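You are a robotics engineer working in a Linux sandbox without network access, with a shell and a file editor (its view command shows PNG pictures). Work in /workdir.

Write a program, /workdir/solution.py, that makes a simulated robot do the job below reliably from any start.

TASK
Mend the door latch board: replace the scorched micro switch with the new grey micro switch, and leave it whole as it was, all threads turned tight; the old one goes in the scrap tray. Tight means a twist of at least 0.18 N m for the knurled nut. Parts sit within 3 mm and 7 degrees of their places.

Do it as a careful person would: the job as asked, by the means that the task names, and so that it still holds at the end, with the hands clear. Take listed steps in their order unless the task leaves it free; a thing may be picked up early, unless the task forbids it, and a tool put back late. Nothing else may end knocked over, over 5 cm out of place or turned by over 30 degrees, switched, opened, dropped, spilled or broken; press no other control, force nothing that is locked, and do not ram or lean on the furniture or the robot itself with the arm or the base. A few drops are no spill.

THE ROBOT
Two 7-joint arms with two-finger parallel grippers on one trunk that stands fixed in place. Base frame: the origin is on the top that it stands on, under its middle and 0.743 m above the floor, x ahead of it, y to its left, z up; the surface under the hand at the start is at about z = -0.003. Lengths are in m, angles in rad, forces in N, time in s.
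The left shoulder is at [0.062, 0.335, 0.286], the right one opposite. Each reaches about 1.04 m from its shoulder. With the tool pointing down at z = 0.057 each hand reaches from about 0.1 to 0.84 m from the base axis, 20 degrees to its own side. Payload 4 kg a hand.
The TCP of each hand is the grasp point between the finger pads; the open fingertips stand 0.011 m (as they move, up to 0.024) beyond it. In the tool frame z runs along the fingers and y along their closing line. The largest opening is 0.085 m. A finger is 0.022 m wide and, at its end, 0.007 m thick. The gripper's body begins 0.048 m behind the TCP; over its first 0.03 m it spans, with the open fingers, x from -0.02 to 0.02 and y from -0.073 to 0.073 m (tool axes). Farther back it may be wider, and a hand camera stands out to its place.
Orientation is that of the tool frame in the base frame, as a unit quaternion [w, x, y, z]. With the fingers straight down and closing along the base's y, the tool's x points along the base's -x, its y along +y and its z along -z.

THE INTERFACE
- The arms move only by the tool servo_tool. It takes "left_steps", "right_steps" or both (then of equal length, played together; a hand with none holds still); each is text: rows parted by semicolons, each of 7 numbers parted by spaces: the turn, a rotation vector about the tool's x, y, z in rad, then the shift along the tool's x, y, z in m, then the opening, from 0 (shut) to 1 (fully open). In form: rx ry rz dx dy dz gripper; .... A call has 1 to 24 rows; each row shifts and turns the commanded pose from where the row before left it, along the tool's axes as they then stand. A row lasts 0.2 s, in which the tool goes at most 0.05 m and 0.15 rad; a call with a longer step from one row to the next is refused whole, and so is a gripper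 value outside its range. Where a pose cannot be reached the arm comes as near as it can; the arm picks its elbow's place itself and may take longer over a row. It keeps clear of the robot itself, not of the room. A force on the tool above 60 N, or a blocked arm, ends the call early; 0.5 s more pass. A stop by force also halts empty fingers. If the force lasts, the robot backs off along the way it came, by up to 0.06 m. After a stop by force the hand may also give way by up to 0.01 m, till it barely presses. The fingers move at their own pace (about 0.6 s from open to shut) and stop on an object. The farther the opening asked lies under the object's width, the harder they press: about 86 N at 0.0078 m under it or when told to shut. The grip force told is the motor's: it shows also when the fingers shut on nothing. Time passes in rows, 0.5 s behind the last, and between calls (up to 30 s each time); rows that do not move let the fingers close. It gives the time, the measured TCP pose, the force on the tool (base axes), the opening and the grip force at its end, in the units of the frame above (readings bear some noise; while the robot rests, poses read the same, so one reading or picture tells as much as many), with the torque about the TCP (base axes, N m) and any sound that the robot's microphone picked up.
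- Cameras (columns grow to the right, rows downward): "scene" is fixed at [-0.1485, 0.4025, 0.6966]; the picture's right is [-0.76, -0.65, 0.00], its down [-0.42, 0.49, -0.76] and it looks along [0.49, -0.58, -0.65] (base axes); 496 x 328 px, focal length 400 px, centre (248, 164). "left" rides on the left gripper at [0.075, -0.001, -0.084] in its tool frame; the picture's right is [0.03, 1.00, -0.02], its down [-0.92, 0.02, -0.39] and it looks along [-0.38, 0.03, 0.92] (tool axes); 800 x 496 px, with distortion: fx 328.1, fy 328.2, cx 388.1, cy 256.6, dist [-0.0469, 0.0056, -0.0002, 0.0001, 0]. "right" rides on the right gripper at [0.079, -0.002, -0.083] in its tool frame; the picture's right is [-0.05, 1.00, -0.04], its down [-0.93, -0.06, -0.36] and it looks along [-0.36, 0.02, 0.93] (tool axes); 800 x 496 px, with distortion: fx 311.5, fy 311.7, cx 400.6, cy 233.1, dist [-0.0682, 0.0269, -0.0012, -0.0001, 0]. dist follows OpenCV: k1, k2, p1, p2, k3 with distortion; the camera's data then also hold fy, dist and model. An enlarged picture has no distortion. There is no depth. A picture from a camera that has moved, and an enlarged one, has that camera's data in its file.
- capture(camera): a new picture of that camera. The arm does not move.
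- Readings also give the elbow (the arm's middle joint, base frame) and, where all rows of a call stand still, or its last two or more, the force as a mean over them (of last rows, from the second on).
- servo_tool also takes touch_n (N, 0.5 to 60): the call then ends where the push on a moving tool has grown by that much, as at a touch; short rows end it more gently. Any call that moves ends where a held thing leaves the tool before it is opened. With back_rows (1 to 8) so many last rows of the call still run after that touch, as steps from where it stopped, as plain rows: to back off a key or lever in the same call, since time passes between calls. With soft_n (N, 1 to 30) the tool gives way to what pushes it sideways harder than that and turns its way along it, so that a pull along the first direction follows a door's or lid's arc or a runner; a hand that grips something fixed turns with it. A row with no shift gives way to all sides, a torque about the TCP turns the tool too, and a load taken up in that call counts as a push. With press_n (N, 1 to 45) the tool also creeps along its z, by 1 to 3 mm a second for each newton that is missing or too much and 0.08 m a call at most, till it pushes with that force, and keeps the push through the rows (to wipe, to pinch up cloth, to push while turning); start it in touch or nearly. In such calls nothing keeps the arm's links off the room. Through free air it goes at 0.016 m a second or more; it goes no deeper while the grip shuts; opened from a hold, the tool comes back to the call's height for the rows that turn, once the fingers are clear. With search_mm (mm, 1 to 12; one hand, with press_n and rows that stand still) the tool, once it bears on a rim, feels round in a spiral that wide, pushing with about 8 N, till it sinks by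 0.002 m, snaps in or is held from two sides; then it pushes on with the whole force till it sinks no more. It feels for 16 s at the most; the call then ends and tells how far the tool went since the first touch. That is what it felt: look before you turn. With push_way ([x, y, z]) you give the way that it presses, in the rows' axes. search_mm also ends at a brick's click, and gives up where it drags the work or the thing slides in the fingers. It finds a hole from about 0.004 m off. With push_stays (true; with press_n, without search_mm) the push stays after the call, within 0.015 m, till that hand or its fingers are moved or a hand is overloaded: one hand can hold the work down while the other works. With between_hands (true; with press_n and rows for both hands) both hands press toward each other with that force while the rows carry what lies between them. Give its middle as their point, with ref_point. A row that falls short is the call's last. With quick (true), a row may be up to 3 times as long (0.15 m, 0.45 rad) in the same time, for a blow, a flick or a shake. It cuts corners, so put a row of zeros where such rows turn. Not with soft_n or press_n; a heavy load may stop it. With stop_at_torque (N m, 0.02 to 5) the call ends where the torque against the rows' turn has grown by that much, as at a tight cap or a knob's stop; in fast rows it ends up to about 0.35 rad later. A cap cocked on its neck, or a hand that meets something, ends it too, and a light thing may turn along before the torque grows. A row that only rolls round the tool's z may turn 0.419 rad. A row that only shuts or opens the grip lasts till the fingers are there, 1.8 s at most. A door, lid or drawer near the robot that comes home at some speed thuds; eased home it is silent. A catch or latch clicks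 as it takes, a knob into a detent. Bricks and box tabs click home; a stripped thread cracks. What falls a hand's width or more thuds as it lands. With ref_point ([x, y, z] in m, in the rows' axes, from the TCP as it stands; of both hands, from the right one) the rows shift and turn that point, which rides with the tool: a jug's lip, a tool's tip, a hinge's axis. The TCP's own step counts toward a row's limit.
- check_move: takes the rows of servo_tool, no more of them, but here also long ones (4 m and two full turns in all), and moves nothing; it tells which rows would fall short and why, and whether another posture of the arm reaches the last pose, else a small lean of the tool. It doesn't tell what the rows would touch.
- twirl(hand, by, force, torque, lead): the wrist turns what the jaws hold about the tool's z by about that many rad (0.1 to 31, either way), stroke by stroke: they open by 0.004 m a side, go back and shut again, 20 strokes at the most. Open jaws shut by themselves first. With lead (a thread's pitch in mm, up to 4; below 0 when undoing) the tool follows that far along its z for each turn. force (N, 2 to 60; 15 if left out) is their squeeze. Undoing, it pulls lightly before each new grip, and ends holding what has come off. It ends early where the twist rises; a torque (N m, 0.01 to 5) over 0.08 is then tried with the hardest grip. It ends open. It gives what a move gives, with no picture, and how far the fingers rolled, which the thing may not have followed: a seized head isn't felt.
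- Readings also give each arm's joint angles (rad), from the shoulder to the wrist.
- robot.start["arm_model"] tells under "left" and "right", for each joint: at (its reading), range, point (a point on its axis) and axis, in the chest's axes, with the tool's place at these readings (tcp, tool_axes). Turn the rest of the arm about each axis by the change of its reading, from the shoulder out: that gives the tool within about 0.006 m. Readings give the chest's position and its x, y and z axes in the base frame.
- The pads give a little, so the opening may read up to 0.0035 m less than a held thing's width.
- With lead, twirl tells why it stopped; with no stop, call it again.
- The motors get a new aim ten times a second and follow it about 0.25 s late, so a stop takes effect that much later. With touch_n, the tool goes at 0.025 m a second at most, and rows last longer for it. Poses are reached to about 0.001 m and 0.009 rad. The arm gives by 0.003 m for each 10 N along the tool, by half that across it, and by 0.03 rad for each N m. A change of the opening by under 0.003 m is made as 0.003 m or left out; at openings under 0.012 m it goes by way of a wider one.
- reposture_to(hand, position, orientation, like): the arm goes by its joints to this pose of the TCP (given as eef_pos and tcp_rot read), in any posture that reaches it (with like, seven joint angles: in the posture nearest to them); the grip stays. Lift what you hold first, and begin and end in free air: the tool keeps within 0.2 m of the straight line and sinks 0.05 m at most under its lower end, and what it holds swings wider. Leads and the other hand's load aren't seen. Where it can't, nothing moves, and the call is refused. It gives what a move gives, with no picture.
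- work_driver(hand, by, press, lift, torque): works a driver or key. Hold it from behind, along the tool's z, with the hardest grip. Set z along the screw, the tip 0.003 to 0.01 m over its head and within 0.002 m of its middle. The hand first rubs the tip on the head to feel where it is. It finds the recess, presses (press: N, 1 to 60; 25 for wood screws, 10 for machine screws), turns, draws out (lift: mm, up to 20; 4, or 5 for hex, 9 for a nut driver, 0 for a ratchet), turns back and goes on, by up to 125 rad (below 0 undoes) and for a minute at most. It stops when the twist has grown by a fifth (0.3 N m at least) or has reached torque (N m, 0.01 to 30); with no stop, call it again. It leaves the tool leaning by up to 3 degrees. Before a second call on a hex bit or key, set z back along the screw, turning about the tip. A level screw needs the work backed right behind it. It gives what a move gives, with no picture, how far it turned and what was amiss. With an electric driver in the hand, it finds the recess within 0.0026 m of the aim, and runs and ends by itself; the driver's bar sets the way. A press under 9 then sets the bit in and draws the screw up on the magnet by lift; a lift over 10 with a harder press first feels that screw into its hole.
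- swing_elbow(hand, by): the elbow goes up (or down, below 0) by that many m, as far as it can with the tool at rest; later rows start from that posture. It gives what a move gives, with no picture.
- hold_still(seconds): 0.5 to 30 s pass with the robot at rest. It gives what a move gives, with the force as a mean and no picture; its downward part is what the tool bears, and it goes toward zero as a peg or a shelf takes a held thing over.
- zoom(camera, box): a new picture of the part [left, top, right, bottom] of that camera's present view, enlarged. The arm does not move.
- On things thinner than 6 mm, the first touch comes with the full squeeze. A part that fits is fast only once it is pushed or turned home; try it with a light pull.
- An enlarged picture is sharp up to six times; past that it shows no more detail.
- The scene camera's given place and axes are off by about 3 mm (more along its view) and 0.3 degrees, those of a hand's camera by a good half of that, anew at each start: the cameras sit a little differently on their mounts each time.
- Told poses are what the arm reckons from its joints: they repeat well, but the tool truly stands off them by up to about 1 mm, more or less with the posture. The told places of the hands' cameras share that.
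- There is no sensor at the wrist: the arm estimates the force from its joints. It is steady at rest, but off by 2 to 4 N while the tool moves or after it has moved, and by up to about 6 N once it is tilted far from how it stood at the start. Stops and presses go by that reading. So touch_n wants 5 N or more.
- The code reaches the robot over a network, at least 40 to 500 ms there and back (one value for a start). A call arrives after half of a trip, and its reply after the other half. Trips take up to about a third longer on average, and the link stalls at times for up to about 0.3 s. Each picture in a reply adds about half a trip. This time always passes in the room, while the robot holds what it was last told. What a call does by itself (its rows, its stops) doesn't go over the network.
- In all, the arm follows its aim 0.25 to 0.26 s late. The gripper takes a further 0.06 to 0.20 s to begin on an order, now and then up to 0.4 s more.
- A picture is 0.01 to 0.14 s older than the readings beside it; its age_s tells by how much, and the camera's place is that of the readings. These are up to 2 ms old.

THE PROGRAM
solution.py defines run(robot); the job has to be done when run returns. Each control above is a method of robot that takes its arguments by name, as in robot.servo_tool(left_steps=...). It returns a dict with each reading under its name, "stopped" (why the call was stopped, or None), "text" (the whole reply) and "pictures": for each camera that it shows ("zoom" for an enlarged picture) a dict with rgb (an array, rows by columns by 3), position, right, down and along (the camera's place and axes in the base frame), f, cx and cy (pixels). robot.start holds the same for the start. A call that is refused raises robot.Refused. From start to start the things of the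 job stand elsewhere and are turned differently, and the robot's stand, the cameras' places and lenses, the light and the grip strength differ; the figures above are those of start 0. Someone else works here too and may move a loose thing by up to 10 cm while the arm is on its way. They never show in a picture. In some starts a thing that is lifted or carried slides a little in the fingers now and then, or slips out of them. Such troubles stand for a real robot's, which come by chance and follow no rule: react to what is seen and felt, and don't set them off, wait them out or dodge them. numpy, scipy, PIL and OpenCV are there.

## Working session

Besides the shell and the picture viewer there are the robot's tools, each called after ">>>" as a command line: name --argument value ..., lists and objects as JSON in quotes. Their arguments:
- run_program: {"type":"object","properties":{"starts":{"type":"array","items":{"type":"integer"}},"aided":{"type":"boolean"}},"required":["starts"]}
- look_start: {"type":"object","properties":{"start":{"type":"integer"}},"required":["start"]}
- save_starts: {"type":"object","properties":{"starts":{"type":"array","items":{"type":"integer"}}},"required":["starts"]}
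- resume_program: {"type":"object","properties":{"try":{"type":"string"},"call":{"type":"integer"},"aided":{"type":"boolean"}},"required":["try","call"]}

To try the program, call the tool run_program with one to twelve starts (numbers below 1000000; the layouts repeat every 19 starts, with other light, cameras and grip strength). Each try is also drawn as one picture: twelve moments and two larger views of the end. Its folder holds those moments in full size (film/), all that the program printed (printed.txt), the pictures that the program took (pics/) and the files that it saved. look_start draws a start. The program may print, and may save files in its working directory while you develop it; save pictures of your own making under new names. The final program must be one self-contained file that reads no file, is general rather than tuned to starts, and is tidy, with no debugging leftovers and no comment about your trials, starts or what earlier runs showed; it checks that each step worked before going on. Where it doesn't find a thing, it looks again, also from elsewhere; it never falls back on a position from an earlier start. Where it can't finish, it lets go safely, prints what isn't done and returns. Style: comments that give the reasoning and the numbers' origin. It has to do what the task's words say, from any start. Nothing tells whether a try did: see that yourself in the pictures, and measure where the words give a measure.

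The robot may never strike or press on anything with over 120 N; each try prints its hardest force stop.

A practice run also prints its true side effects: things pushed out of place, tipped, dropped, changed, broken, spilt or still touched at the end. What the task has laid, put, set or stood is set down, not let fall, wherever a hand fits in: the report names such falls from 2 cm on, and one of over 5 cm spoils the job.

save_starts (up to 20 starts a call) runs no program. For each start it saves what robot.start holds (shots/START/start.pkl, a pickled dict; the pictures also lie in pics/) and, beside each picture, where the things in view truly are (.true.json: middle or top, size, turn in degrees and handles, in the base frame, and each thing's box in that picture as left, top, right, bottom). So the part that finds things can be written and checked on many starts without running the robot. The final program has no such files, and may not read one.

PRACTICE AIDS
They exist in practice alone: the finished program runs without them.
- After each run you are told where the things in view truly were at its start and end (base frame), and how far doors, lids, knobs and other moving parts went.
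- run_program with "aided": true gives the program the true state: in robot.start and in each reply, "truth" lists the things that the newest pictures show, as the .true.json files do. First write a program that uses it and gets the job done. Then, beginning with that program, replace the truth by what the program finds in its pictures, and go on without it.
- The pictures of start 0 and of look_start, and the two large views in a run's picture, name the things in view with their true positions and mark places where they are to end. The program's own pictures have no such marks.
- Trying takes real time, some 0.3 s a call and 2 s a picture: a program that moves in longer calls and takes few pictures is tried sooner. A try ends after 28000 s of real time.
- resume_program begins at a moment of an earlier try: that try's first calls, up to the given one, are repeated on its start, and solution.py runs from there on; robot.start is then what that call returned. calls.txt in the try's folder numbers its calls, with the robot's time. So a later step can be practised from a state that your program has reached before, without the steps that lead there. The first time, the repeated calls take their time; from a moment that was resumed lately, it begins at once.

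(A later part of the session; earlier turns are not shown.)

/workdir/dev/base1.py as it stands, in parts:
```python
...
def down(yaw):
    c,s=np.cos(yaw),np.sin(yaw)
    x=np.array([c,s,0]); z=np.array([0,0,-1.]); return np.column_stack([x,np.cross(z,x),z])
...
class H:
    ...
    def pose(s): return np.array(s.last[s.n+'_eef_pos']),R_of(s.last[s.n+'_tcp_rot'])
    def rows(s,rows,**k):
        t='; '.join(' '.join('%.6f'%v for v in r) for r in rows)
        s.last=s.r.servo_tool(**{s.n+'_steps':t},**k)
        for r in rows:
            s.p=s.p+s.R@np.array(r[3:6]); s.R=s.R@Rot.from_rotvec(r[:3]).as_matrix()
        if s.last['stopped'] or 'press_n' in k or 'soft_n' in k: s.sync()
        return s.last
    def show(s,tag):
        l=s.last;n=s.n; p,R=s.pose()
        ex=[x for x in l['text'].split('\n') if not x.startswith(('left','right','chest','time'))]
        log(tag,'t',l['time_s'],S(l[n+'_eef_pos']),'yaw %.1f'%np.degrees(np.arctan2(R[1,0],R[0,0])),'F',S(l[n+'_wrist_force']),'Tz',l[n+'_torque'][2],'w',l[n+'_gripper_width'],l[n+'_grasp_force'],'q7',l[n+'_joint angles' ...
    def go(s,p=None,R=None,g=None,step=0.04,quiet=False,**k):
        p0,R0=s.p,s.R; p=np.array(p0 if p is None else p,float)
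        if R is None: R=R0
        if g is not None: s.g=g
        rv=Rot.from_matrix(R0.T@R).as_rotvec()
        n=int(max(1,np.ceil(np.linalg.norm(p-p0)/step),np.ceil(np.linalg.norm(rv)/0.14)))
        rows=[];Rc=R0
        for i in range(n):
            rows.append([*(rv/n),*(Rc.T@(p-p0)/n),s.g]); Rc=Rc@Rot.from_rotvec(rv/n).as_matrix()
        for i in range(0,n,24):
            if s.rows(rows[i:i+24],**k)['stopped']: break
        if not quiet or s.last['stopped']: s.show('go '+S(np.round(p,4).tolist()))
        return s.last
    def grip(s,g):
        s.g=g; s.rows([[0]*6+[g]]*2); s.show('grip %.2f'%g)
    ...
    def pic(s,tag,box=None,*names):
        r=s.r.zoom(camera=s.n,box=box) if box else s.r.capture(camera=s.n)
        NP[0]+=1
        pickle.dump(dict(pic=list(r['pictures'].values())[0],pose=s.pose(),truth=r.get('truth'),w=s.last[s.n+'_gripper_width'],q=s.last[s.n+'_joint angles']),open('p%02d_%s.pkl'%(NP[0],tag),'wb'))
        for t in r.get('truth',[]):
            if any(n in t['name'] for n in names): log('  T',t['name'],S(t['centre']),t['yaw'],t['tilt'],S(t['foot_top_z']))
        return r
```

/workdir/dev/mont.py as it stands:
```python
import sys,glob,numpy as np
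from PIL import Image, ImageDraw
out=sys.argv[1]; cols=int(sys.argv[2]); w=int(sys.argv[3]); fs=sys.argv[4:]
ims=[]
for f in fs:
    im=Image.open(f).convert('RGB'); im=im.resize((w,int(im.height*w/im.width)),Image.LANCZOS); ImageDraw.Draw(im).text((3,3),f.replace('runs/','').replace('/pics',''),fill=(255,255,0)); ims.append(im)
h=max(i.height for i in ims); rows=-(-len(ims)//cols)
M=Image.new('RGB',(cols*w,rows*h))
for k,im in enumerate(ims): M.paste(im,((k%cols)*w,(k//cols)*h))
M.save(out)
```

```bash
cd /workdir; ls runs/005_start3 | tr '\n' ' '; cut -c1-260 runs/005_start3/log.txt | head -42
```

```text
calls.txt film film.png log.txt p01_board.pkl p02_boardc.pkl p03_board.pkl p04_boardc.pkl p05_board.pkl p06_boardc.pkl p07_spare.pkl p08_spare.pkl p09_nut.pkl p10_nutup.pkl p11_nut.pkl p12_nutup.pkl p13_stud.pkl p14_stud.pkl p15_bar.pkl p16_open.pkl p17_open.pkl p18_open.pkl p19_old.pkl p20_oldup.pkl p21_pins.pkl p22_pins.pkl p23_pins.pkl pics printed.txt solution.py go [0.265,-0.167,0.26] t 1.8 [0.2651,-0.1672,0.26] yaw -179.9 F [1.3,-2.2,0.8] Tz -0.15 w 0.0852 0.0 q7 1.965 
go [0.265,-0.167,0.09] t 3.8 [0.265,-0.1675,0.0902] yaw -173.9 F [0.5,0.7,1.1] Tz -0.17 w 0.0852 0.0 q7 1.88 
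go [0.265,-0.167,0.09] t 8.6 [0.265,-0.1674,0.0902] yaw -84.0 F [0.9,-1.1,0.8] Tz -0.1 w 0.0852 0.1 q7 0.578 
go [0.265,-0.167,0.09] t 13.4 [0.2654,-0.1674,0.0901] yaw 6.2 F [0.1,-1.0,0.2] Tz 0.01 w 0.0852 0.1 q7 -0.749 
go [0.154,-0.155,0.07] t 17.7 [0.1537,-0.1555,0.0704] yaw -60.1 F [1.0,-0.1,-0.1] Tz 0.01 w 0.0852 0.1 q7 0.075 
go [0.154,-0.155,0.07] t 21.8 [0.154,-0.1556,0.0705] yaw -150.1 F [-0.4,-0.9,0.8] Tz -0.12 w 0.0852 0.1 q7 1.346 
go [0.256,-0.082,0.09] t 24.4 [0.2565,-0.082,0.0906] yaw -152.6 F [0.8,-1.1,0.4] Tz -0.14 w 0.0384 0.1 q7 1.607 
go [0.256,-0.082,0.058] t 26.7 [0.256,-0.082,0.0588] yaw -152.6 F [-0.5,-0.7,3.8] Tz -0.03 w 0.0384 0.0 q7 1.628 
twirl t 103.4 [0.2553,-0.0826,0.0628] yaw 87.2 F [-0.3,0.2,0.5] Tz -0.09 w 0.0376 0.1 q7 -2.086 ['fingers rolled: -16.755', 'strokes: 6']
  T knurled nut [0.256,-0.082,0.035] 158.0 0 [0.027,0.044]
  T knurled nut [0.274,-0.253,0.034] 12.0 0 [0.026,0.043]
go [0.2553,-0.0826,0.0628] t 107.2 [0.2549,-0.0825,0.063] yaw 161.8 F [-0.7,-1.6,-0.8] Tz -0.16 w 0.0376 0.0 q7 -3.058 
twirl t 175.1 [0.2557,-0.0824,0.0641] yaw 141.7 F [1.9,-1.6,0.5] Tz -0.07 w 0.0376 0.1 q7 -2.897 ['fingers rolled: -12.217', 'strokes: 5']
go [0.2557,-0.0824,0.0941] t 177.3 [0.2559,-0.0827,0.0942] yaw 141.6 F [-0.4,-0.2,0.6] Tz -0.11 w 0.0 47.1 q7 -2.939 
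go [0.2557,-0.0824,0.0941] t 178.8 [0.2554,-0.083,0.0933] yaw 160.0 F [1.0,-1.2,1.6] Tz -0.22 w 0.0 47.3 q7 -3.063 
  T knurled nut [0.256,-0.082,0.037] 141.0 0 [0.029,0.045]
  T knurled nut [0.274,-0.253,0.034] 12.0 0 [0.026,0.043]
go [0.19,-0.05,0.09] t 180.9 [0.2346,-0.0118,0.09] yaw 160.0 F [1.3,-2.1,1.3] Tz -0.13 w 0.0 47.1 q7 -2.927 
go [0.19,-0.05,0.017] t 185.7 [0.2353,-0.0123,0.0175] yaw 159.9 F [0.3,-0.2,2.1] Tz -0.06 w 0.0 47.0 q7 -2.8 
grip 0.45 t 187.5 [0.2352,-0.0124,0.0177] yaw 159.9 F [0.2,-0.2,2.0] Tz -0.06 w 0.038 0.0 q7 -2.8 
go [0.19,-0.05,0.09] t 188.8 [0.2357,-0.012,0.0909] yaw 159.9 F [0.5,-1.3,-0.1] Tz -0.14 w 0.038 0.0 q7 -2.932 
go [0.274,-0.253,0.09] t 190.1 [0.2239,-0.0371,0.0907] yaw 159.9 F [0.1,-2.1,0.3] Tz -0.04 w 0.038 0.0 q7 -3.047 
go [0.274,-0.253,0.06] t 192.2 [0.2238,-0.037,0.0605] yaw 159.9 F [-0.5,-1.6,1.0] Tz -0.21 w 0.038 0.1 q7 -3.011 
twirl t 195.0 [0.2237,-0.0369,0.0604] yaw 159.9 F [-0.6,-1.8,1.3] Tz -0.21 w 0.0 47.2 q7 -3.011 ['fingers rolled: 0.0', 'strokes: 0', 'stopped: the jaws are shut, and hold nothing']
  T knurled nut [0.256,-0.082,0.037] 141.0 0 [0.029,0.045]
  T knurled nut [0.274,-0.253,0.034] 12.0 0 [0.026,0.043]
go [0.2237,-0.0369,0.0904] t 198.2 [0.2242,-0.0374,0.0912] yaw 159.9 F [0.6,-0.6,-1.5] Tz -0.12 w 0.0 47.8 q7 -3.046 
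go [0.2237,-0.0369,0.0904] t 199.4 [0.2243,-0.0372,0.0909] yaw 160.4 F [1.8,-1.6,-1.0] Tz -0.12 w 0.0 47.6 q7 -3.053 
  T knurled nut [0.256,-0.082,0.037] 141.0 0 [0.029,0.045]
  T knurled nut [0.274,-0.253,0.034] 12.0 0 [0.026,0.043]
go [0.19,-0.1,0.09] t 201.4 [0.2242,-0.0372,0.0909] yaw 160.4 F [1.8,-1.4,-1.0] Tz -0.12 w 0.0 47.3 q7 -3.053 
go [0.19,-0.1,0.017] t 206.1 [0.2232,-0.037,0.0187] yaw 160.4 F [1.2,-1.6,1.2] Tz -0.09 w 0.0 47.0 q7 -2.941 
grip 0.45 t 207.9 [0.2238,-0.0349,0.0181] yaw 160.5 F [0.5,2.9,1.7] Tz -0.05 w 0.0376 0.0 q7 -2.941 
go [0.19,-0.1,0.09] t 209.3 [0.2236,-0.0368,0.0916] yaw 160.4 F [-0.1,-2.3,-0.4] Tz -0.02 w 0.038 0.0 q7 -3.06 
go [0.256,-0.082,0.07] t 211.1 [0.2233,-0.0367,0.0918] yaw 160.4 F [-0.3,-1.3,-0.3] Tz -0.02 w 0.0852 0.0 q7 -3.063 
go [0.274,-0.253,0.07] t 213.0 [0.2206,-0.0359,0.0918] yaw 160.4 F [1.2,-1.1,-0.2] Tz -0.03 w 0.0852 0.1 q7 -3.065 
go [0.265,-0.167,0.08] t 215.4 [0.3021,-0.0646,0.1006] yaw 160.3 F [-0.3,-1.3,0.8] Tz -0.16 w 0.0252 0.0 q7 -3.007 
go [0.265,-0.167,0.051] t 217.5 [0.3024,-0.0646,0.0723] yaw 160.4 F [0.0,-2.1,2.1] Tz 0.01 w 0.0252 0.0 q7 -2.974 
grip 0.00 t 219.1 [0.3025,-0.0645,0.0722] yaw 160.4 F [0.0,-2.1,2.1] Tz 0.0 w 0.0 44.2 q7 -2.972 
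go [0.265,-0.167,0.086] t 222.5 [0.3022,-0.0651,0.107] yaw 160.4 F [0.5,-1.5,-0.9] Tz -0.12 w 0.0 43.8 q7 -3.018 
  T keeper bar [0.265,-0.167,0.028] -84.0 0 [0.02,0.036]
go [0.39,-0.167,0.09] t 224.8 [0.2692,-0.1338,0.1096] yaw 160.3 F [-0.3,-1.8,0.3] Tz -0.06 w 0.0 43.3 q7 -3.063 
```

View /workdir/runs/005_start3/film.png

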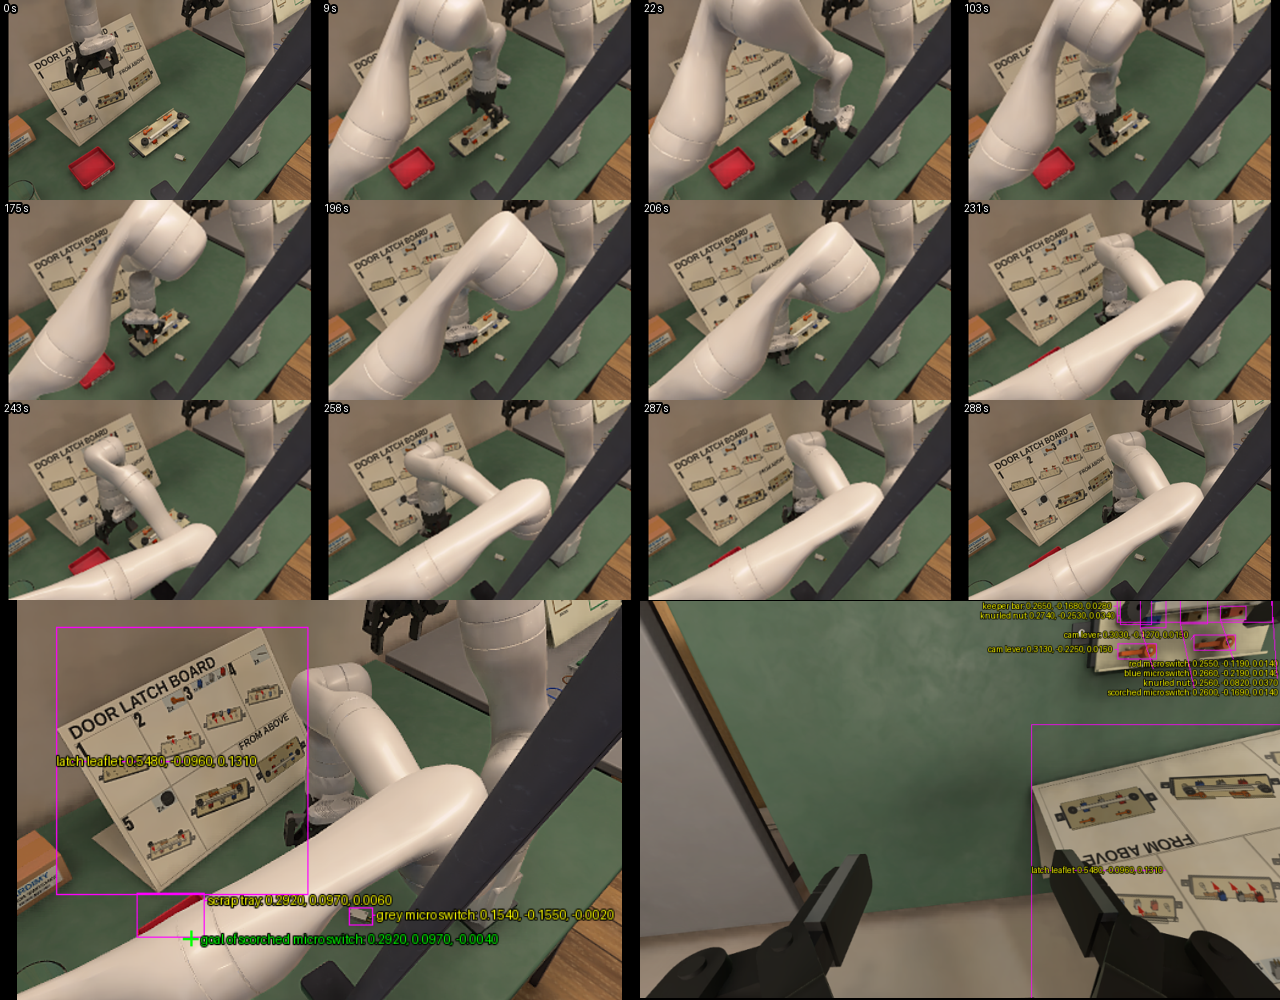

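```bash
cd /workdir; cat > dev/kin.py <<'E'
import numpy as np,pickle
from scipy.spatial.transform import Rotation as Rot
def fk(m,q,chest):
    R=np.eye(3); t=np.array(chest,float); P=[];A=[]
    for a,p,ax,qq in zip(m['at'],m['point'],m['axis'],q):
        p=np.array(p);ax=np.array(ax)/np.linalg.norm(ax)
        P.append(R@p+t);A.append(R@ax)
        Q=Rot.from_rotvec(ax*(qq-a)).as_matrix()
        t=R@(p-Q@p)+t; R=R@Q
    return R@m['tcp']+t,R@np.array(m['tool_axes']).T,np.array(P),np.array(A)
if __name__=='__main__':
    np.set_printoptions(precision=4,suppress=True)
    d=pickle.load(open('/workdir/shots/3/start.pkl','rb'))
    for side in ('left','right'):
        m=d['arm_model'][side]
        for x in fk(m,np.zeros(7),d['chest position']): print(x)
    m=d['arm_model']['left']
    print(fk(m,[1.185,0.583,0.012,1.206,-0.003,1.356,1.965],d['chest position'])[:2],[0.2651,-0.1672,0.26])
    print(fk(m,[1.314,0.953,0.227,1.148,-0.229,1.047,-1.614],d['chest position'])[:2],[0.2745,-0.252,0.0644],Rot.from_quat([0.963,0.27,-0.005,0.009]).as_matrix())
    for s in range(19):
        d=pickle.load(open(f'/workdir/shots/{s}/start.pkl','rb')); print(s,d['left_joint angles'],d['right_joint angles'],d['left_tcp_rot'])
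E
python3 dev/kin.py;python3 dev/mont.py dev/m.png 2 800 $(ls runs/005_start3/pics/*zoom.png | sed -n '3p;5p;7p;8p')
```

```text
[0.0601 0.3285 1.3305]
[[-1.     -0.0002  0.    ]
 [ 0.0002 -1.     -0.0001]
 [ 0.     -0.0001  1.    ]]
[[0.06   0.3299 0.1574]
 [0.0599 0.3353 0.2857]
 [0.06   0.3416 0.4962]
 [0.06   0.3353 0.7065]
 [0.06   0.3289 0.915 ]
 [0.06   0.3287 1.021 ]
 [0.0601 0.3285 1.1884]]
[[ 0.      0.     -1.    ]
 [ 0.0001  1.      0.    ]
 [-0.0001  0.      1.    ]
 [ 0.      1.      0.    ]
 [ 0.     -0.      1.    ]
 [ 0.0001  1.      0.    ]
 [ 0.     -0.0001  1.    ]]
[ 0.0601 -0.3287  1.3304]
[[-1.     -0.0001  0.    ]
 [ 0.0001 -1.      0.0001]
 [ 0.      0.0001  1.    ]]
[[ 0.06   -0.3301  0.1574]
 [ 0.06   -0.3355  0.2857]
 [ 0.06   -0.3418  0.4961]
 [ 0.06   -0.3355  0.7065]
 [ 0.0599 -0.3292  0.915 ]
 [ 0.0599 -0.3289  1.0209]
 [ 0.06   -0.3287  1.1884]]
[[ 0.      0.      1.    ]
 [ 0.0001  1.      0.    ]
 [ 0.     -0.     -1.    ]
 [ 0.      1.     -0.    ]
 [ 0.     -0.0001 -1.    ]
 [ 0.0001  1.     -0.    ]
 [-0.     -0.0001 -1.    ]]
(array([ 0.2653, -0.167 ,  0.2593]), array([[-1.    , -0.0023,  0.002 ],
       [-0.0023,  1.    ,  0.0045],
       [-0.002 ,  0.0045, -1.    ]])) [0.2651, -0.1672, 0.26]
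(array([ 0.2749, -0.2521,  0.0646]), array([[ 0.8547,  0.5191, -0.006 ],
       [ 0.5189, -0.8546, -0.0209],
       [-0.016 ,  0.0148, -0.9998]])) [0.2745, -0.252, 0.0644] [[ 0.8542  0.5199 -0.0048]
 [ 0.5197 -0.8541 -0.02  ]
 [-0.0145  0.0146 -0.9998]]
0 [0.29, 0.621, -0.408, 1.098, 0.234, 1.466, 2.489] [-0.782, 0.59, -1.459, 1.548, 0.588, 1.527, 2.459] [0.0, 0.0, 1.0, 0.0]
1 [0.66, 0.815, -0.033, 0.555, 0.024, 1.773, 2.464] [0.511, 0.164, 1.012, 1.777, -0.145, 1.278, -2.606] [0.0, 0.0, 1.0, 0.001]
2 [0.682, 0.824, -0.009, 0.599, 0.007, 1.721, 2.457] [0.429, 0.325, 1.051, 1.717, -0.295, 1.271, -2.454] [0.0, 0.001, 1.0, 0.001]
3 [0.85, 0.396, 0.059, 1.515, -0.024, 1.229, 2.354] [0.499, 0.349, 1.117, 1.693, -0.323, 1.304, -2.459] [0.0, 0.0, 1.0, 0.0]
4 [-0.187, 0.543, -0.782, 1.475, 0.389, 1.283, 2.506] [-0.009, 0.367, -0.625, 1.648, 0.227, 1.201, 2.475] [0.0, -0.001, 1.0, 0.0]
5 [0.702, 0.539, -0.026, 0.953, 0.014, 1.648, 2.421] [-0.55, 0.328, 0.218, 1.491, -0.066, 1.33, -2.365] [0.001, 0.001, 1.0, 0.0]
6 [0.468, 0.684, -0.246, 0.89, 0.155, 1.583, 2.482] [0.449, 0.403, 1.094, 1.644, -0.368, 1.321, -2.436] [0.0, 0.0, 1.0, 0.0]
7 [0.827, 0.445, -0.044, 1.419, 0.019, 1.279, 2.269] [0.461, 0.257, 0.986, 1.66, -0.218, 1.342, -2.583] [0.0, 0.0, 1.0, 0.0]
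8 [0.019, 0.358, -0.62, 1.557, 0.213, 1.295, 2.473] [-0.312, 0.169, -0.707, 1.676, 0.113, 1.339, 2.728] [0.0, 0.0, 1.0, 0.0]
9 [0.695, 0.845, -0.009, 0.559, 0.007, 1.738, 2.443] [0.031, 0.391, 0.677, 1.421, -0.244, 1.412, -2.496] [0.0, 0.0, 1.0, 0.0]
10 [-0.625, 0.595, -1.257, 1.609, 0.578, 1.365, 2.429] [-0.276, 0.346, -0.944, 1.538, 0.283, 1.401, 2.454] [0.0, -0.004, 1.0, 0.001]
11 [0.26, 0.606, -0.466, 1.0, 0.258, 1.587, 2.494] [0.536, 0.401, 1.131, 1.669, -0.375, 1.311, -2.477] [0.0, 0.0, 1.0, 0.0]
12 [2.147, -0.6, 1.251, 1.744, 0.567, 1.602, 2.204] [0.099, 0.389, -0.607, 1.445, 0.222, 1.377, 2.429] [0.0, -0.001, 1.0, 0.0]
13 [-0.492, 0.414, 0.251, 1.463, -0.103, 1.281, -2.389] [0.876, 0.449, 0.003, 1.319, -0.002, 1.375, 2.271] [0.0, 0.0, 1.0, 0.0]
14 [-0.634, 0.466, -1.468, 1.545, 0.464, 1.548, 2.309] [-0.042, 0.34, -0.679, 1.536, 0.216, 1.342, 2.484] [0.001, -0.001, 1.0, 0.0]
15 [0.602, 0.719, -0.009, 0.735, 0.007, 1.688, 2.532] [0.777, 0.365, 1.489, 1.684, -0.367, 1.435, -2.382] [0.001, 0.0, 1.0, 0.0]
16 [0.689, 0.817, 0.019, 0.681, -0.014, 1.646, 2.463] [-0.12, 0.192, 0.473, 1.611, -0.089, 1.361, -2.538] [0.0, 0.0, 1.0, 0.0]
17 [0.035, 0.349, -0.581, 1.578, 0.197, 1.276, 2.496] [-0.185, 0.574, -0.833, 1.457, 0.433, 1.297, 2.461] [-0.001, 0.001, 1.0, 0.0]
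18 [0.105, 0.407, -0.571, 1.562, 0.227, 1.241, 2.429] [0.876, 0.539, 1.405, 1.63, -0.536, 1.436, -2.559] [0.0, 0.0, 1.0, 0.0]
```

View /workdir/dev/m.png

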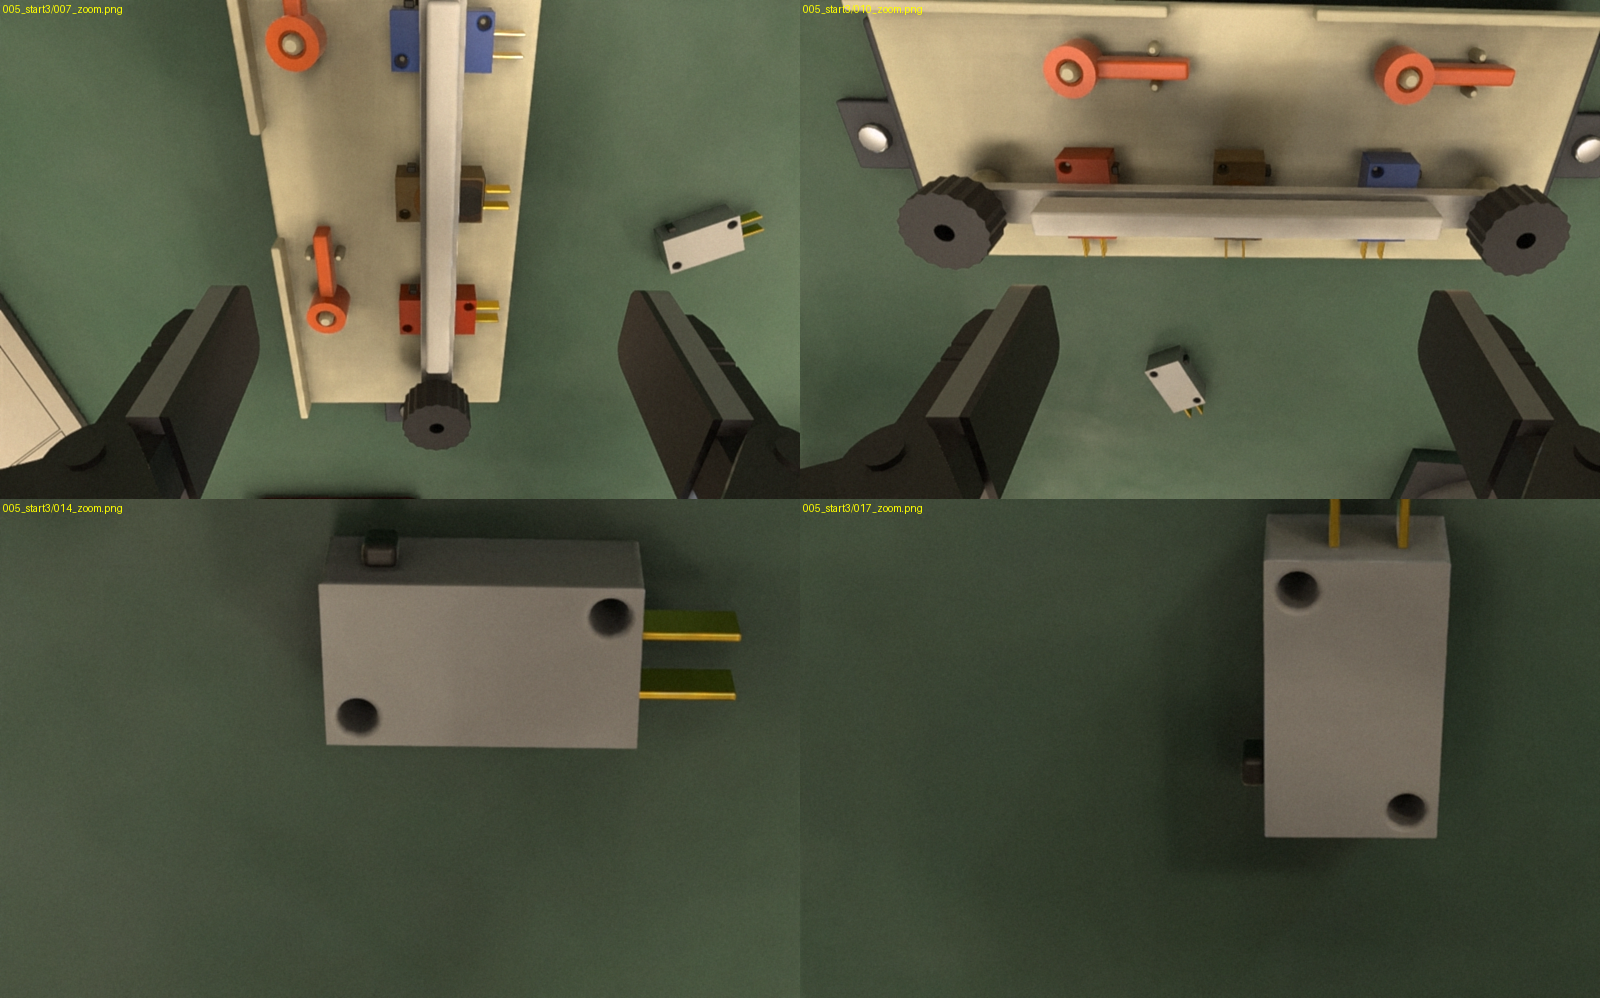

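```bash
cd /workdir; python3 - <<'E'
s=open('dev/base1.py').read()
s=s.replace("""        if not quiet or s.last['stopped']:""","""        if np.linalg.norm(s.pose()[0]-s.p)>0.008 or Rot.from_matrix(s.pose()[1].T@s.R).magnitude()>0.05: s.show('SHORT'); raise SystemError('short')
        if not quiet or s.last['stopped']:""")
open('dev/base1.py','w').write(s)
E
cat dev/base1.py > solution.py; cat >> solution.py <<'E'
def run(robot):
    T={t['name']:t for t in robot.start['truth']}
    nuts=[t for t in robot.start['truth'] if 'nut' in t['name']]
    h=H(robot,'left')
    b=T['keeper bar']; c=np.array(b['centre']); yaw=np.radians(b['yaw']); z0=-0.008
    h.go([c[0],c[1],0.26],down(np.pi))
    R=down(yaw+1.2)
    for nut,park in zip(nuts,([0.19,-0.03],[0.19,-0.09])):
        n=np.array(nut['centre']); top=nut['foot_top_z'][1]
        h.go([n[0],n[1],0.09],R,g=0.42)
        h.go([n[0],n[1],top+0.0185],R,touch_n=8)
        for k in range(20):
            h.grip(0.0 if k==0 else 0.25)
            h.rows([[0,0,-0.375,0,0,-0.00005,h.g]]*8); h.show('stroke%d'%k)
            h.rows([[0,0,0,0,0,-0.001,h.g]]*2+[[0]*6+[h.g]]*2); h.show('  pull')
            if k>8 and h.last['left_wrist_force'][2]>-2.5: break
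            h.rows([[0,0,0,0,0,0.002,h.g]]+[[0]*6+[0.42]]*2+[[0,0,0.375,0,0,0,0.42]]*8)
            if k in(3,8,11): h.pic('nut',[300,230,480,342],'nut')
        h.go(h.p+[0,0,0.03],step=0.005,touch_n=10)
        h.go(None,down(yaw))
        h.pic('nutup',[300,200,480,340],'nut')
        h.go([*park,0.09])
        h.go([*park,z0+0.025],touch_n=6,step=0.004)
        h.grip(0.45)
        h.go([*park,0.09])
    R=down(yaw)
    for nut in nuts:
        n=np.array(nut['centre'])
        for a in (0,1.57):
            h.go([n[0],n[1],0.06],down(yaw+a),g=1)
            h.pic('stud',[320,230,456,324])
    h.go([c[0],c[1],0.08],R,g=0.3)
    h.go([c[0],c[1],0.036+0.024-0.009],R,touch_n=8)
    h.grip(0)
    h.go(h.p+[0,0,0.035],step=0.003,touch_n=15)
    h.pic('bar',None,'bar')
    h.go([0.39,c[1],0.09],R)
    h.go([0.39,c[1],0.02],R,touch_n=6,step=0.004)
    h.grip(0.4)
    h.go([0.39,c[1],0.09],R,g=1)
    h.go(None,down(yaw-1.57)); h.pic('barpark',[138,100,638,412],'bar')
    for k,a in enumerate((yaw-np.pi/2,yaw,yaw+np.pi/2)):
        h.go([c[0],c[1],0.09],down(a))
        h.pic('open',[138,100,638,412])
    s=np.array(T['scorched micro switch']['centre'])
    R=down(yaw-np.pi/2)
    h.go(None,down(yaw)); h.go([s[0],s[1],0.06],R,g=0.4)
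    h.pic('old',[320,220,456,304])
    h.go([s[0],s[1],0.009+0.024+0.003],R,touch_n=8)
    h.grip(0)
    h.go(h.p+[0,0,0.03],step=0.003,touch_n=15)
    h.pic('oldup',[300,210,480,340],'scorched')
    h.go([s[0],s[1],0.09]); h.go([0.292,0.098,0.09])
    h.go([0.292,0.098,0.015],touch_n=6,step=0.004); h.grip(0.4); h.go([0.292,0.098,0.09],g=1)
    h.go([s[0],s[1],0.09])
    for k,a in enumerate((yaw-np.pi/2,yaw,yaw+np.pi/2)):
        h.go([s[0]+0.003,s[1],0.05],down(a))
        h.pic('pins',[320,225,456,309])
E
```

```text
(no output)
```

>>> run_program --starts '[3]' --aided true

```text
start 3: the program crashed; ended at 119 s after 46 calls; force stops 0; side effects: latch nut0 was turned back after it was tightened; picture: runs/006_start3/film.png
truly, at the start (base frame, m): cam lever middle [0.303, -0.127, 0.015], turned -84.0 degrees; cam lever middle [0.313, -0.225, 0.015], turned -84.0 degrees; red micro switch middle [0.255, -0.119, 0.014], turned -174.0 degrees; grey micro switch middle [0.154, -0.155, -0.002], turned -150.0 degrees; blue micro switch middle [0.266, -0.219, 0.014], turned -174.0 degrees; keeper bar middle [0.265, -0.167, 0.028], turned -84.0 degrees; knurled nut middle [0.256, -0.082, 0.033], turned -84.0 degrees; knurled nut middle [0.274, -0.253, 0.034], turned 12.0 degrees; scorched micro switch middle [0.26, -0.169, 0.014], turned -174.0 degrees; latch scrap top [0.292, 0.098, -0.004], turned -84.0 degrees; latch leaflet middle [0.548, -0.096, 0.131], turned -77.0 degrees; scrap tray middle [0.292, 0.098, 0.006], turned -84.0 degrees; tumbler middle [0.282, 0.304, 0.038], turned 28.0 degrees; switch carton middle [0.55, 0.275, 0.025], turned -78.0 degrees
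truly, at the end (base frame, m): cam lever middle [0.303, -0.127, 0.015], turned -84.0 degrees; cam lever middle [0.313, -0.225, 0.015], turned -84.0 degrees; red micro switch middle [0.255, -0.119, 0.014], turned -174.0 degrees; grey micro switch middle [0.154, -0.155, -0.002], turned -150.0 degrees; blue micro switch middle [0.266, -0.219, 0.014], turned -174.0 degrees; keeper bar middle [0.265, -0.167, 0.028], turned -84.0 degrees; knurled nut middle [0.256, -0.082, 0.037], turned 171.0 degrees; knurled nut middle [0.274, -0.253, 0.034], turned 12.0 degrees; scorched micro switch middle [0.26, -0.169, 0.014], turned -174.0 degrees; latch scrap top [0.292, 0.098, -0.004], turned -84.0 degrees; scrap tray middle [0.292, 0.098, 0.006], turned -84.0 degrees; latch leaflet middle [0.548, -0.096, 0.131], turned -77.0 degrees; tumbler middle [0.282, 0.304, 0.038], turned 28.0 degrees
Traceback (most recent call last):
  File "solution.py", line 73, in run
    h.go(None,down(yaw))
    ~~~~^^^^^^^^^^^^^^^^
  File "solution.py", line 40, in go
    if np.linalg.norm(s.pose()[0]-s.p)>0.008 or Rot.from_matrix(s.pose()[1].T@s.R).magnitude()>0.05: s.show('SHORT'); raise SystemError('short')
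                                                                                                                      ^^^^^^^^^^^^^^^^^^^^^^^^^^
SystemError: short
```

```bash
cd /workdir; d=$(ls -d runs/* | tail -1); cut -c1-200 $d/log.txt | awk 'NR<16 || (NR>38 && NR<66) || NR>100' | sed 's/ q7 [-0-9.]*//'
```

```text
go [0.265,-0.167,0.26] t 1.8 [0.2651,-0.1672,0.26] yaw -179.9 F [1.3,-2.2,0.8] Tz -0.15 w 0.0852 0.0 
go [0.256,-0.082,0.09] t 7.0 [0.256,-0.0822,0.0899] yaw -14.9 F [0.2,-1.3,2.1] Tz -0.12 w 0.0356 0.0 
go [0.256,-0.082,0.0595] t 9.2 [0.2568,-0.0819,0.0593] yaw -15.2 F [0.1,-0.8,0.4] Tz -0.08 w 0.0356 0.1 
grip 0.00 t 10.9 [0.2564,-0.0824,0.0597] yaw -15.1 F [-0.6,-2.2,1.5] Tz -0.1 w 0.0252 58.3 
stroke0 t 14.8 [0.2548,-0.0821,0.06] yaw 156.8 F [-3.5,0.3,2.4] Tz -0.13 w 0.0252 58.5 
  pull t 16.6 [0.2548,-0.0822,0.06] yaw 157.0 F [-3.4,-0.9,-1.8] Tz -0.09 w 0.0252 59.2 
grip 0.25 t 22.3 [0.2565,-0.0826,0.06] yaw -14.9 F [-0.7,-2.9,0.2] Tz -0.11 w 0.0256 21.8 
stroke1 t 25.6 [0.2549,-0.0819,0.0609] yaw 157.2 F [0.7,3.2,2.2] Tz -0.16 w 0.0252 20.8 
  pull t 27.4 [0.255,-0.0819,0.0609] yaw 156.9 F [-0.4,0.0,-2.7] Tz -0.19 w 0.0248 20.2 
grip 0.25 t 33.4 [0.256,-0.0823,0.0611] yaw -15.3 F [0.0,-0.9,0.5] Tz -0.1 w 0.0256 23.2 
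stroke2 t 36.6 [0.2552,-0.082,0.0616] yaw 157.3 F [-0.3,1.9,0.7] Tz -0.15 w 0.0256 23.1 
  pull t 38.4 [0.2552,-0.082,0.0617] yaw 156.8 F [-2.5,-0.9,-3.6] Tz -0.14 w 0.0256 22.5 
grip 0.25 t 44.2 [0.2564,-0.0823,0.0618] yaw -15.3 F [-1.3,-1.4,0.3] Tz -0.22 w 0.026 28.7 
stroke3 t 47.5 [0.2545,-0.0818,0.0623] yaw 157.0 F [0.5,3.6,0.0] Tz -0.1 w 0.026 28.3 
  pull t 49.3 [0.2546,-0.0818,0.0623] yaw 157.0 F [-0.1,0.8,-3.9] Tz -0.09 w 0.026 28.1 
SHORT t 118.7 [0.2559,-0.0837,0.1001] yaw 158.8 F [0.2,-1.4,-0.3] Tz -0.12 w 0.0212 0.1 
```

```bash
cd /workdir; d=$(ls -d runs/* | tail -1); cut -c1-200 $d/log.txt | tail -n +16 | awk 'NR<4||NR>10'
```

```text
  T knurled nut [0.256,-0.082,0.035] -112.0 0 [0.026,0.043]
  T knurled nut [0.274,-0.253,0.034] 12.0 0 [0.026,0.043]
grip 0.25 t 55.6 [0.2564,-0.0825,0.0623] yaw -14.9 F [-1.0,-1.8,0.2] Tz -0.14 w 0.026 23.6 q7 -1.044 
  pull t 82.1 [0.2556,-0.082,0.0653] yaw 157.0 F [-2.6,-0.1,-4.6] Tz -0.15 w 0.0252 22.7 q7 -2.976 
grip 0.25 t 88.1 [0.2561,-0.0821,0.065] yaw -15.3 F [1.3,-0.8,0.8] Tz 0.03 w 0.026 22.9 q7 -1.03 
stroke7 t 91.5 [0.2551,-0.082,0.0653] yaw 157.0 F [-2.1,1.3,0.0] Tz -0.2 w 0.026 22.6 q7 -2.971 
  pull t 93.2 [0.2551,-0.0819,0.0653] yaw 156.8 F [-3.4,-1.1,-5.0] Tz -0.17 w 0.026 22.9 q7 -2.969 
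grip 0.25 t 99.0 [0.2562,-0.0823,0.0656] yaw -15.2 F [0.5,-1.0,0.0] Tz 0.03 w 0.026 28.2 q7 -1.025 
stroke8 t 102.3 [0.2551,-0.0821,0.0666] yaw 156.9 F [-0.5,2.4,-0.9] Tz -0.1 w 0.026 27.1 q7 -2.972 
  pull t 103.7 [0.2554,-0.0842,0.0691] yaw 157.0 F [0.3,-2.1,0.9] Tz -0.12 w 0.02 0.1 q7 -2.979 ['stopped in row 1 (left hand): the held thing left the tool; the commanded pose is now the measured one
  T knurled nut [0.256,-0.082,0.037] 30.0 0 [0.028,0.045]
  T knurled nut [0.274,-0.253,0.034] 12.0 0 [0.026,0.043]
grip 0.25 t 110.3 [0.2563,-0.0841,0.0689] yaw -14.8 F [0.9,-0.6,2.2] Tz -0.08 w 0.0212 0.4 q7 -1.031 
stroke9 t 113.6 [0.2565,-0.0836,0.0692] yaw 157.2 F [1.4,-0.5,4.1] Tz 0.02 w 0.0212 0.4 q7 -2.986 
  pull t 115.4 [0.2558,-0.0833,0.07] yaw 157.0 F [0.1,-1.2,1.4] Tz 0.0 w 0.0212 0.0 q7 -2.988 
go [0.2554,-0.0842,0.0995] t 117.5 [0.2558,-0.0839,0.1004] yaw 157.0 F [-0.2,-1.2,-1.5] Tz -0.09 w 0.0212 0.1 q7 -3.026 
SHORT t 118.7 [0.2559,-0.0837,0.1001] yaw 158.8 F [0.2,-1.4,-0.3] Tz -0.12 w 0.0212 0.1 q7 -3.053 
```

```bash
cd /workdir; python3 - <<'E'
s=open('solution.py').read()
a=s.index("        for k in range(20):"); b=s.index("        h.go(h.p+[0,0,0.03],step=0.005")
s=s[:a]+"""        for k in range(20):
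            h.g=0
            h.rows([[0]*7]*2+[[0,0,-0.4,0,0,-0.00005,0]]*10); h.show('stroke%d'%k)
            if k>6:
                z=h.pose()[0][2]
                h.rows([[0,0,0,0,0,-0.0015,h.g]]*2); h.show('  pull')
                if h.pose()[0][2]>z+0.002: break
                h.rows([[0,0,0,0,0,0.003,h.g]])
            h.rows([[0]*6+[0.42]]+[[0,0,0.4,0,0,0,0.42]]*10)
            if k in(3,7): h.pic('nut',[300,230,480,342],'nut')
"""+s[b:]
s=s.replace("R=down(yaw+1.2)","R=down(yaw-1.3)")
open('solution.py','w').write(s)
E
```

```text
(no output)
```

>>> run_program --starts '[3]' --aided true

```text
start 3: the program crashed; ended at 215 s after 60 calls; force stops 0; side effects: latch nut0 was turned back after it was tightened; picture: runs/007_start3/film.png
truly, at the start (base frame, m): cam lever middle [0.303, -0.127, 0.015], turned -84.0 degrees; cam lever middle [0.313, -0.225, 0.015], turned -84.0 degrees; red micro switch middle [0.255, -0.119, 0.014], turned -174.0 degrees; grey micro switch middle [0.154, -0.155, -0.002], turned -150.0 degrees; blue micro switch middle [0.266, -0.219, 0.014], turned -174.0 degrees; keeper bar middle [0.265, -0.167, 0.028], turned -84.0 degrees; knurled nut middle [0.256, -0.082, 0.033], turned -84.0 degrees; knurled nut middle [0.274, -0.253, 0.034], turned 12.0 degrees; scorched micro switch middle [0.26, -0.169, 0.014], turned -174.0 degrees; latch scrap top [0.292, 0.098, -0.004], turned -84.0 degrees; travel mug middle [0.383, -0.33, 0.08], turned 37.0 degrees; latch leaflet middle [0.548, -0.096, 0.131], turned -77.0 degrees; scrap tray middle [0.292, 0.098, 0.006], turned -84.0 degrees; switch carton middle [0.55, 0.275, 0.025], turned -78.0 degrees
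truly, at the end (base frame, m): cam lever middle [0.303, -0.127, 0.015], turned -84.0 degrees; cam lever middle [0.313, -0.225, 0.015], turned -84.0 degrees; red micro switch middle [0.255, -0.119, 0.014], turned -174.0 degrees; grey micro switch middle [0.154, -0.155, -0.002], turned -150.0 degrees; blue micro switch middle [0.266, -0.219, 0.014], turned -174.0 degrees; keeper bar middle [0.264, -0.168, 0.028], turned -84.0 degrees; knurled nut middle [0.256, -0.082, 0.039], turned 111.0 degrees; knurled nut middle [0.274, -0.253, 0.034], turned 12.0 degrees; scorched micro switch middle [0.26, -0.169, 0.014], turned -174.0 degrees; latch scrap top [0.292, 0.098, -0.004], turned -84.0 degrees; travel mug middle [0.383, -0.33, 0.08], turned 37.0 degrees; latch leaflet middle [0.548, -0.096, 0.131], turned -77.0 degrees; scrap tray middle [0.292, 0.098, 0.006], turned -84.0 degrees
Traceback (most recent call last):
  File "solution.py", line 75, in run
    h.go(h.p+[0,0,0.03],step=0.005,touch_n=10)
    ~~~~^^^^^^^^^^^^^^^^^^^^^^^^^^^^^^^^^^^^^^
  File "solution.py", line 40, in go
    if np.linalg.norm(s.pose()[0]-s.p)>0.008 or Rot.from_matrix(s.pose()[1].T@s.R).magnitude()>0.05: s.show('SHORT'); raise SystemError('short')
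                                                                                                                      ^^^^^^^^^^^^^^^^^^^^^^^^^^
SystemError: short
```

```bash
cd /workdir; d=$(ls -d runs/* | tail -1); cut -c1-220 $d/log.txt | grep -v '^go .*0.09\] t'
```

```text
go [0.265,-0.167,0.26] t 1.8 [0.2651,-0.1672,0.26] yaw -179.9 F [1.3,-2.2,0.8] Tz -0.15 w 0.0852 0.0 q7 1.965 
go [0.256,-0.082,0.0595] t 6.0 [0.256,-0.0819,0.0595] yaw -158.6 F [1.3,-0.6,1.4] Tz -0.02 w 0.0356 0.1 q7 1.705 
stroke0 t 11.2 [0.2557,-0.0824,0.0603] yaw 70.7 F [-2.2,-3.3,0.1] Tz -0.02 w 0.0252 58.7 q7 -1.45 
stroke1 t 20.1 [0.2553,-0.0828,0.0611] yaw 70.8 F [-0.6,-0.5,-0.2] Tz -0.05 w 0.026 58.6 q7 -1.569 
stroke2 t 29.4 [0.2557,-0.0824,0.0625] yaw 71.0 F [1.0,0.6,-0.9] Tz 0.01 w 0.0256 59.1 q7 -1.499 
stroke3 t 38.1 [0.2555,-0.083,0.063] yaw 70.7 F [0.1,-0.7,-0.8] Tz -0.08 w 0.0256 59.2 q7 -1.531 
  T knurled nut [0.256,-0.082,0.035] 113.0 0 [0.027,0.044]
  T knurled nut [0.274,-0.253,0.034] 12.0 0 [0.026,0.043]
stroke4 t 47.8 [0.2554,-0.0825,0.064] yaw 70.7 F [0.0,-1.2,-1.6] Tz -0.1 w 0.026 58.8 q7 -1.524 
stroke5 t 56.5 [0.2555,-0.0821,0.0652] yaw 70.9 F [2.0,-0.3,-0.8] Tz -0.2 w 0.0252 58.5 q7 -1.503 
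stroke6 t 65.3 [0.2554,-0.0826,0.0662] yaw 70.9 F [0.2,-2.1,-0.8] Tz -0.06 w 0.0256 59.0 q7 -1.517 
stroke7 t 74.2 [0.2553,-0.0829,0.0667] yaw 70.7 F [-0.1,-1.9,-4.0] Tz -0.09 w 0.026 58.6 q7 -1.491 
  pull t 75.6 [0.2553,-0.0829,0.0668] yaw 70.6 F [0.0,-4.3,-10.1] Tz -0.08 w 0.026 58.6 q7 -1.491 
  T knurled nut [0.256,-0.082,0.037] -50.0 0 [0.029,0.046]
  T knurled nut [0.274,-0.253,0.034] 12.0 0 [0.026,0.043]
stroke8 t 86.9 [0.2571,-0.0827,0.07] yaw 70.8 F [1.3,0.2,4.7] Tz -0.13 w 0.0 48.6 q7 -1.553 
  pull t 88.2 [0.2565,-0.0823,0.071] yaw 70.5 F [0.5,-0.7,0.7] Tz -0.15 w 0.0 47.3 q7 -1.553 
stroke9 t 98.6 [0.2566,-0.0827,0.0704] yaw 70.8 F [0.5,-1.0,2.0] Tz -0.14 w 0.0 47.2 q7 -1.506 
  pull t 100.0 [0.2557,-0.0824,0.0723] yaw 70.7 F [0.5,-1.0,1.1] Tz -0.12 w 0.0 47.3 q7 -1.513 
stroke10 t 110.4 [0.2555,-0.0831,0.0709] yaw 71.1 F [1.6,-0.6,0.9] Tz -0.12 w 0.0 47.6 q7 -1.52 
  pull t 111.8 [0.2558,-0.082,0.0734] yaw 70.7 F [0.8,-2.0,0.0] Tz -0.1 w 0.0 46.9 q7 -1.52 
go [0.256,-0.082,0.098] t 114.0 [0.256,-0.0827,0.1042] yaw 70.7 F [0.0,-0.8,0.9] Tz -0.13 w 0.0 47.0 q7 -1.562 
go [0.256,-0.082,0.098] t 119.0 [0.2562,-0.0823,0.1039] yaw -83.8 F [0.9,-0.5,2.4] Tz -0.06 w 0.0 46.8 q7 0.696 
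  T knurled nut [0.256,-0.082,0.039] 111.0 0 [0.03,0.047]
  T knurled nut [0.274,-0.253,0.034] 12.0 0 [0.026,0.043]
go [0.19,-0.03,0.017] t 126.2 [0.1899,-0.0306,0.0231] yaw -83.7 F [0.4,-1.1,0.8] Tz 0.01 w 0.0 47.5 q7 0.74 
grip 0.45 t 127.9 [0.1898,-0.0307,0.0233] yaw -83.7 F [0.4,-1.1,0.7] Tz 0.02 w 0.038 0.0 q7 0.74 
go [0.274,-0.253,0.0615] t 134.6 [0.2746,-0.2535,0.0679] yaw -158.3 F [-0.6,-1.2,1.8] Tz -0.1 w 0.0348 0.1 q7 1.634 
stroke0 t 140.1 [0.2736,-0.2535,0.068] yaw 71.0 F [-0.3,-2.3,0.8] Tz -0.02 w 0.0 47.2 q7 -1.916 
stroke1 t 150.1 [0.2747,-0.2531,0.0699] yaw 71.2 F [0.8,-1.4,0.8] Tz -0.13 w 0.0 47.4 q7 -1.99 
stroke2 t 160.0 [0.2741,-0.2532,0.0701] yaw 70.9 F [0.2,-1.3,1.0] Tz -0.09 w 0.0 47.6 q7 -1.941 
stroke3 t 170.2 [0.2742,-0.2529,0.0719] yaw 70.9 F [0.2,-1.5,1.2] Tz -0.04 w 0.0 47.3 q7 -1.967 
  T knurled nut [0.256,-0.082,0.039] 111.0 0 [0.03,0.047]
  T knurled nut [0.274,-0.253,0.034] 12.0 0 [0.026,0.043]
stroke4 t 180.8 [0.2743,-0.2533,0.0728] yaw 70.9 F [0.7,-2.2,0.4] Tz -0.09 w 0.0 47.3 q7 -1.943 
stroke5 t 190.9 [0.2744,-0.2536,0.0741] yaw 71.0 F [1.0,-0.6,0.9] Tz 0.02 w 0.0 47.0 q7 -1.983 
stroke6 t 200.7 [0.2743,-0.2531,0.0749] yaw 71.2 F [0.5,-0.7,-0.4] Tz -0.04 w 0.0 47.4 q7 -1.974 
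stroke7 t 210.9 [0.2735,-0.2536,0.0758] yaw 70.7 F [0.3,-1.9,0.4] Tz -0.09 w 0.0 47.2 q7 -1.977 
  pull t 212.3 [0.2741,-0.2531,0.079] yaw 70.8 F [0.3,-1.9,1.0] Tz -0.02 w 0.0 47.8 q7 -1.981 
SHORT t 214.4 [0.2745,-0.2531,0.1086] yaw 70.8 F [0.2,-1.4,0.2] Tz -0.08 w 0.0 47.3 q7 -2.002 
```

```bash
cd /workdir; python3 - <<'E'
for f in ('solution.py','dev/base1.py'):
    s=open(f).read()
    s=s.replace("        t='; '.join(","        rows=np.round(np.array(rows,float),4)\n        t='; '.join(")
    s=s.replace("[[0,0,-0.4,0,0,-0.00005,0]]*10","[[0,0,-0.4,0,0,-0.0001,0],[0,0,-0.4,0,0,0,0]]*5")
    s=s.replace("top+0.0185","top+0.0175")
    open(f,'w').write(s)
E
```

```text
(no output)
```

>>> run_program --starts '[3]' --aided true

```text
start 3: the program ran to its end; ended at 366 s after 123 calls; force stops 1, the hardest at 62 N; side effects: none; picture: runs/008_start3/film.png
truly, at the start (base frame, m): cam lever middle [0.303, -0.127, 0.015], turned -84.0 degrees; cam lever middle [0.313, -0.225, 0.015], turned -84.0 degrees; red micro switch middle [0.255, -0.119, 0.014], turned -174.0 degrees; grey micro switch middle [0.154, -0.155, -0.002], turned -150.0 degrees; blue micro switch middle [0.266, -0.219, 0.014], turned -174.0 degrees; keeper bar middle [0.265, -0.167, 0.028], turned -84.0 degrees; knurled nut middle [0.256, -0.082, 0.033], turned -84.0 degrees; knurled nut middle [0.274, -0.253, 0.034], turned 12.0 degrees; scorched micro switch middle [0.26, -0.169, 0.014], turned -174.0 degrees; latch scrap top [0.292, 0.098, -0.004], turned -84.0 degrees; travel mug middle [0.251, -0.437, 0.08], turned 123.0 degrees; latch leaflet middle [0.548, -0.096, 0.131], turned -77.0 degrees; scrap tray middle [0.292, 0.098, 0.006], turned -84.0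 degrees; switch carton middle [0.55, 0.275, 0.025], turned -78.0 degrees
truly, at the end (base frame, m): cam lever middle [0.303, -0.127, 0.015], turned -84.0 degrees; cam lever middle [0.313, -0.225, 0.015], turned -84.0 degrees; red micro switch middle [0.255, -0.119, 0.014], turned -174.0 degrees; grey micro switch middle [0.154, -0.155, -0.002], turned -150.0 degrees; blue micro switch middle [0.266, -0.219, 0.014], turned -174.0 degrees; keeper bar middle [0.39, -0.169, 0.0], turned -84.0 degrees; knurled nut middle [0.274, 0.017, 0.005], turned 26.0 degrees; knurled nut middle [0.19, -0.091, 0.0], turned 121.0 degrees; scorched micro switch middle [0.292, 0.098, 0.001], turned -174.0 degrees; travel mug middle [0.251, -0.437, 0.08], turned 123.0 degrees; scrap tray middle [0.292, 0.098, 0.006], turned -84.0 degrees; latch leaflet middle [0.548, -0.096, 0.131], turned -77.0 degrees
```

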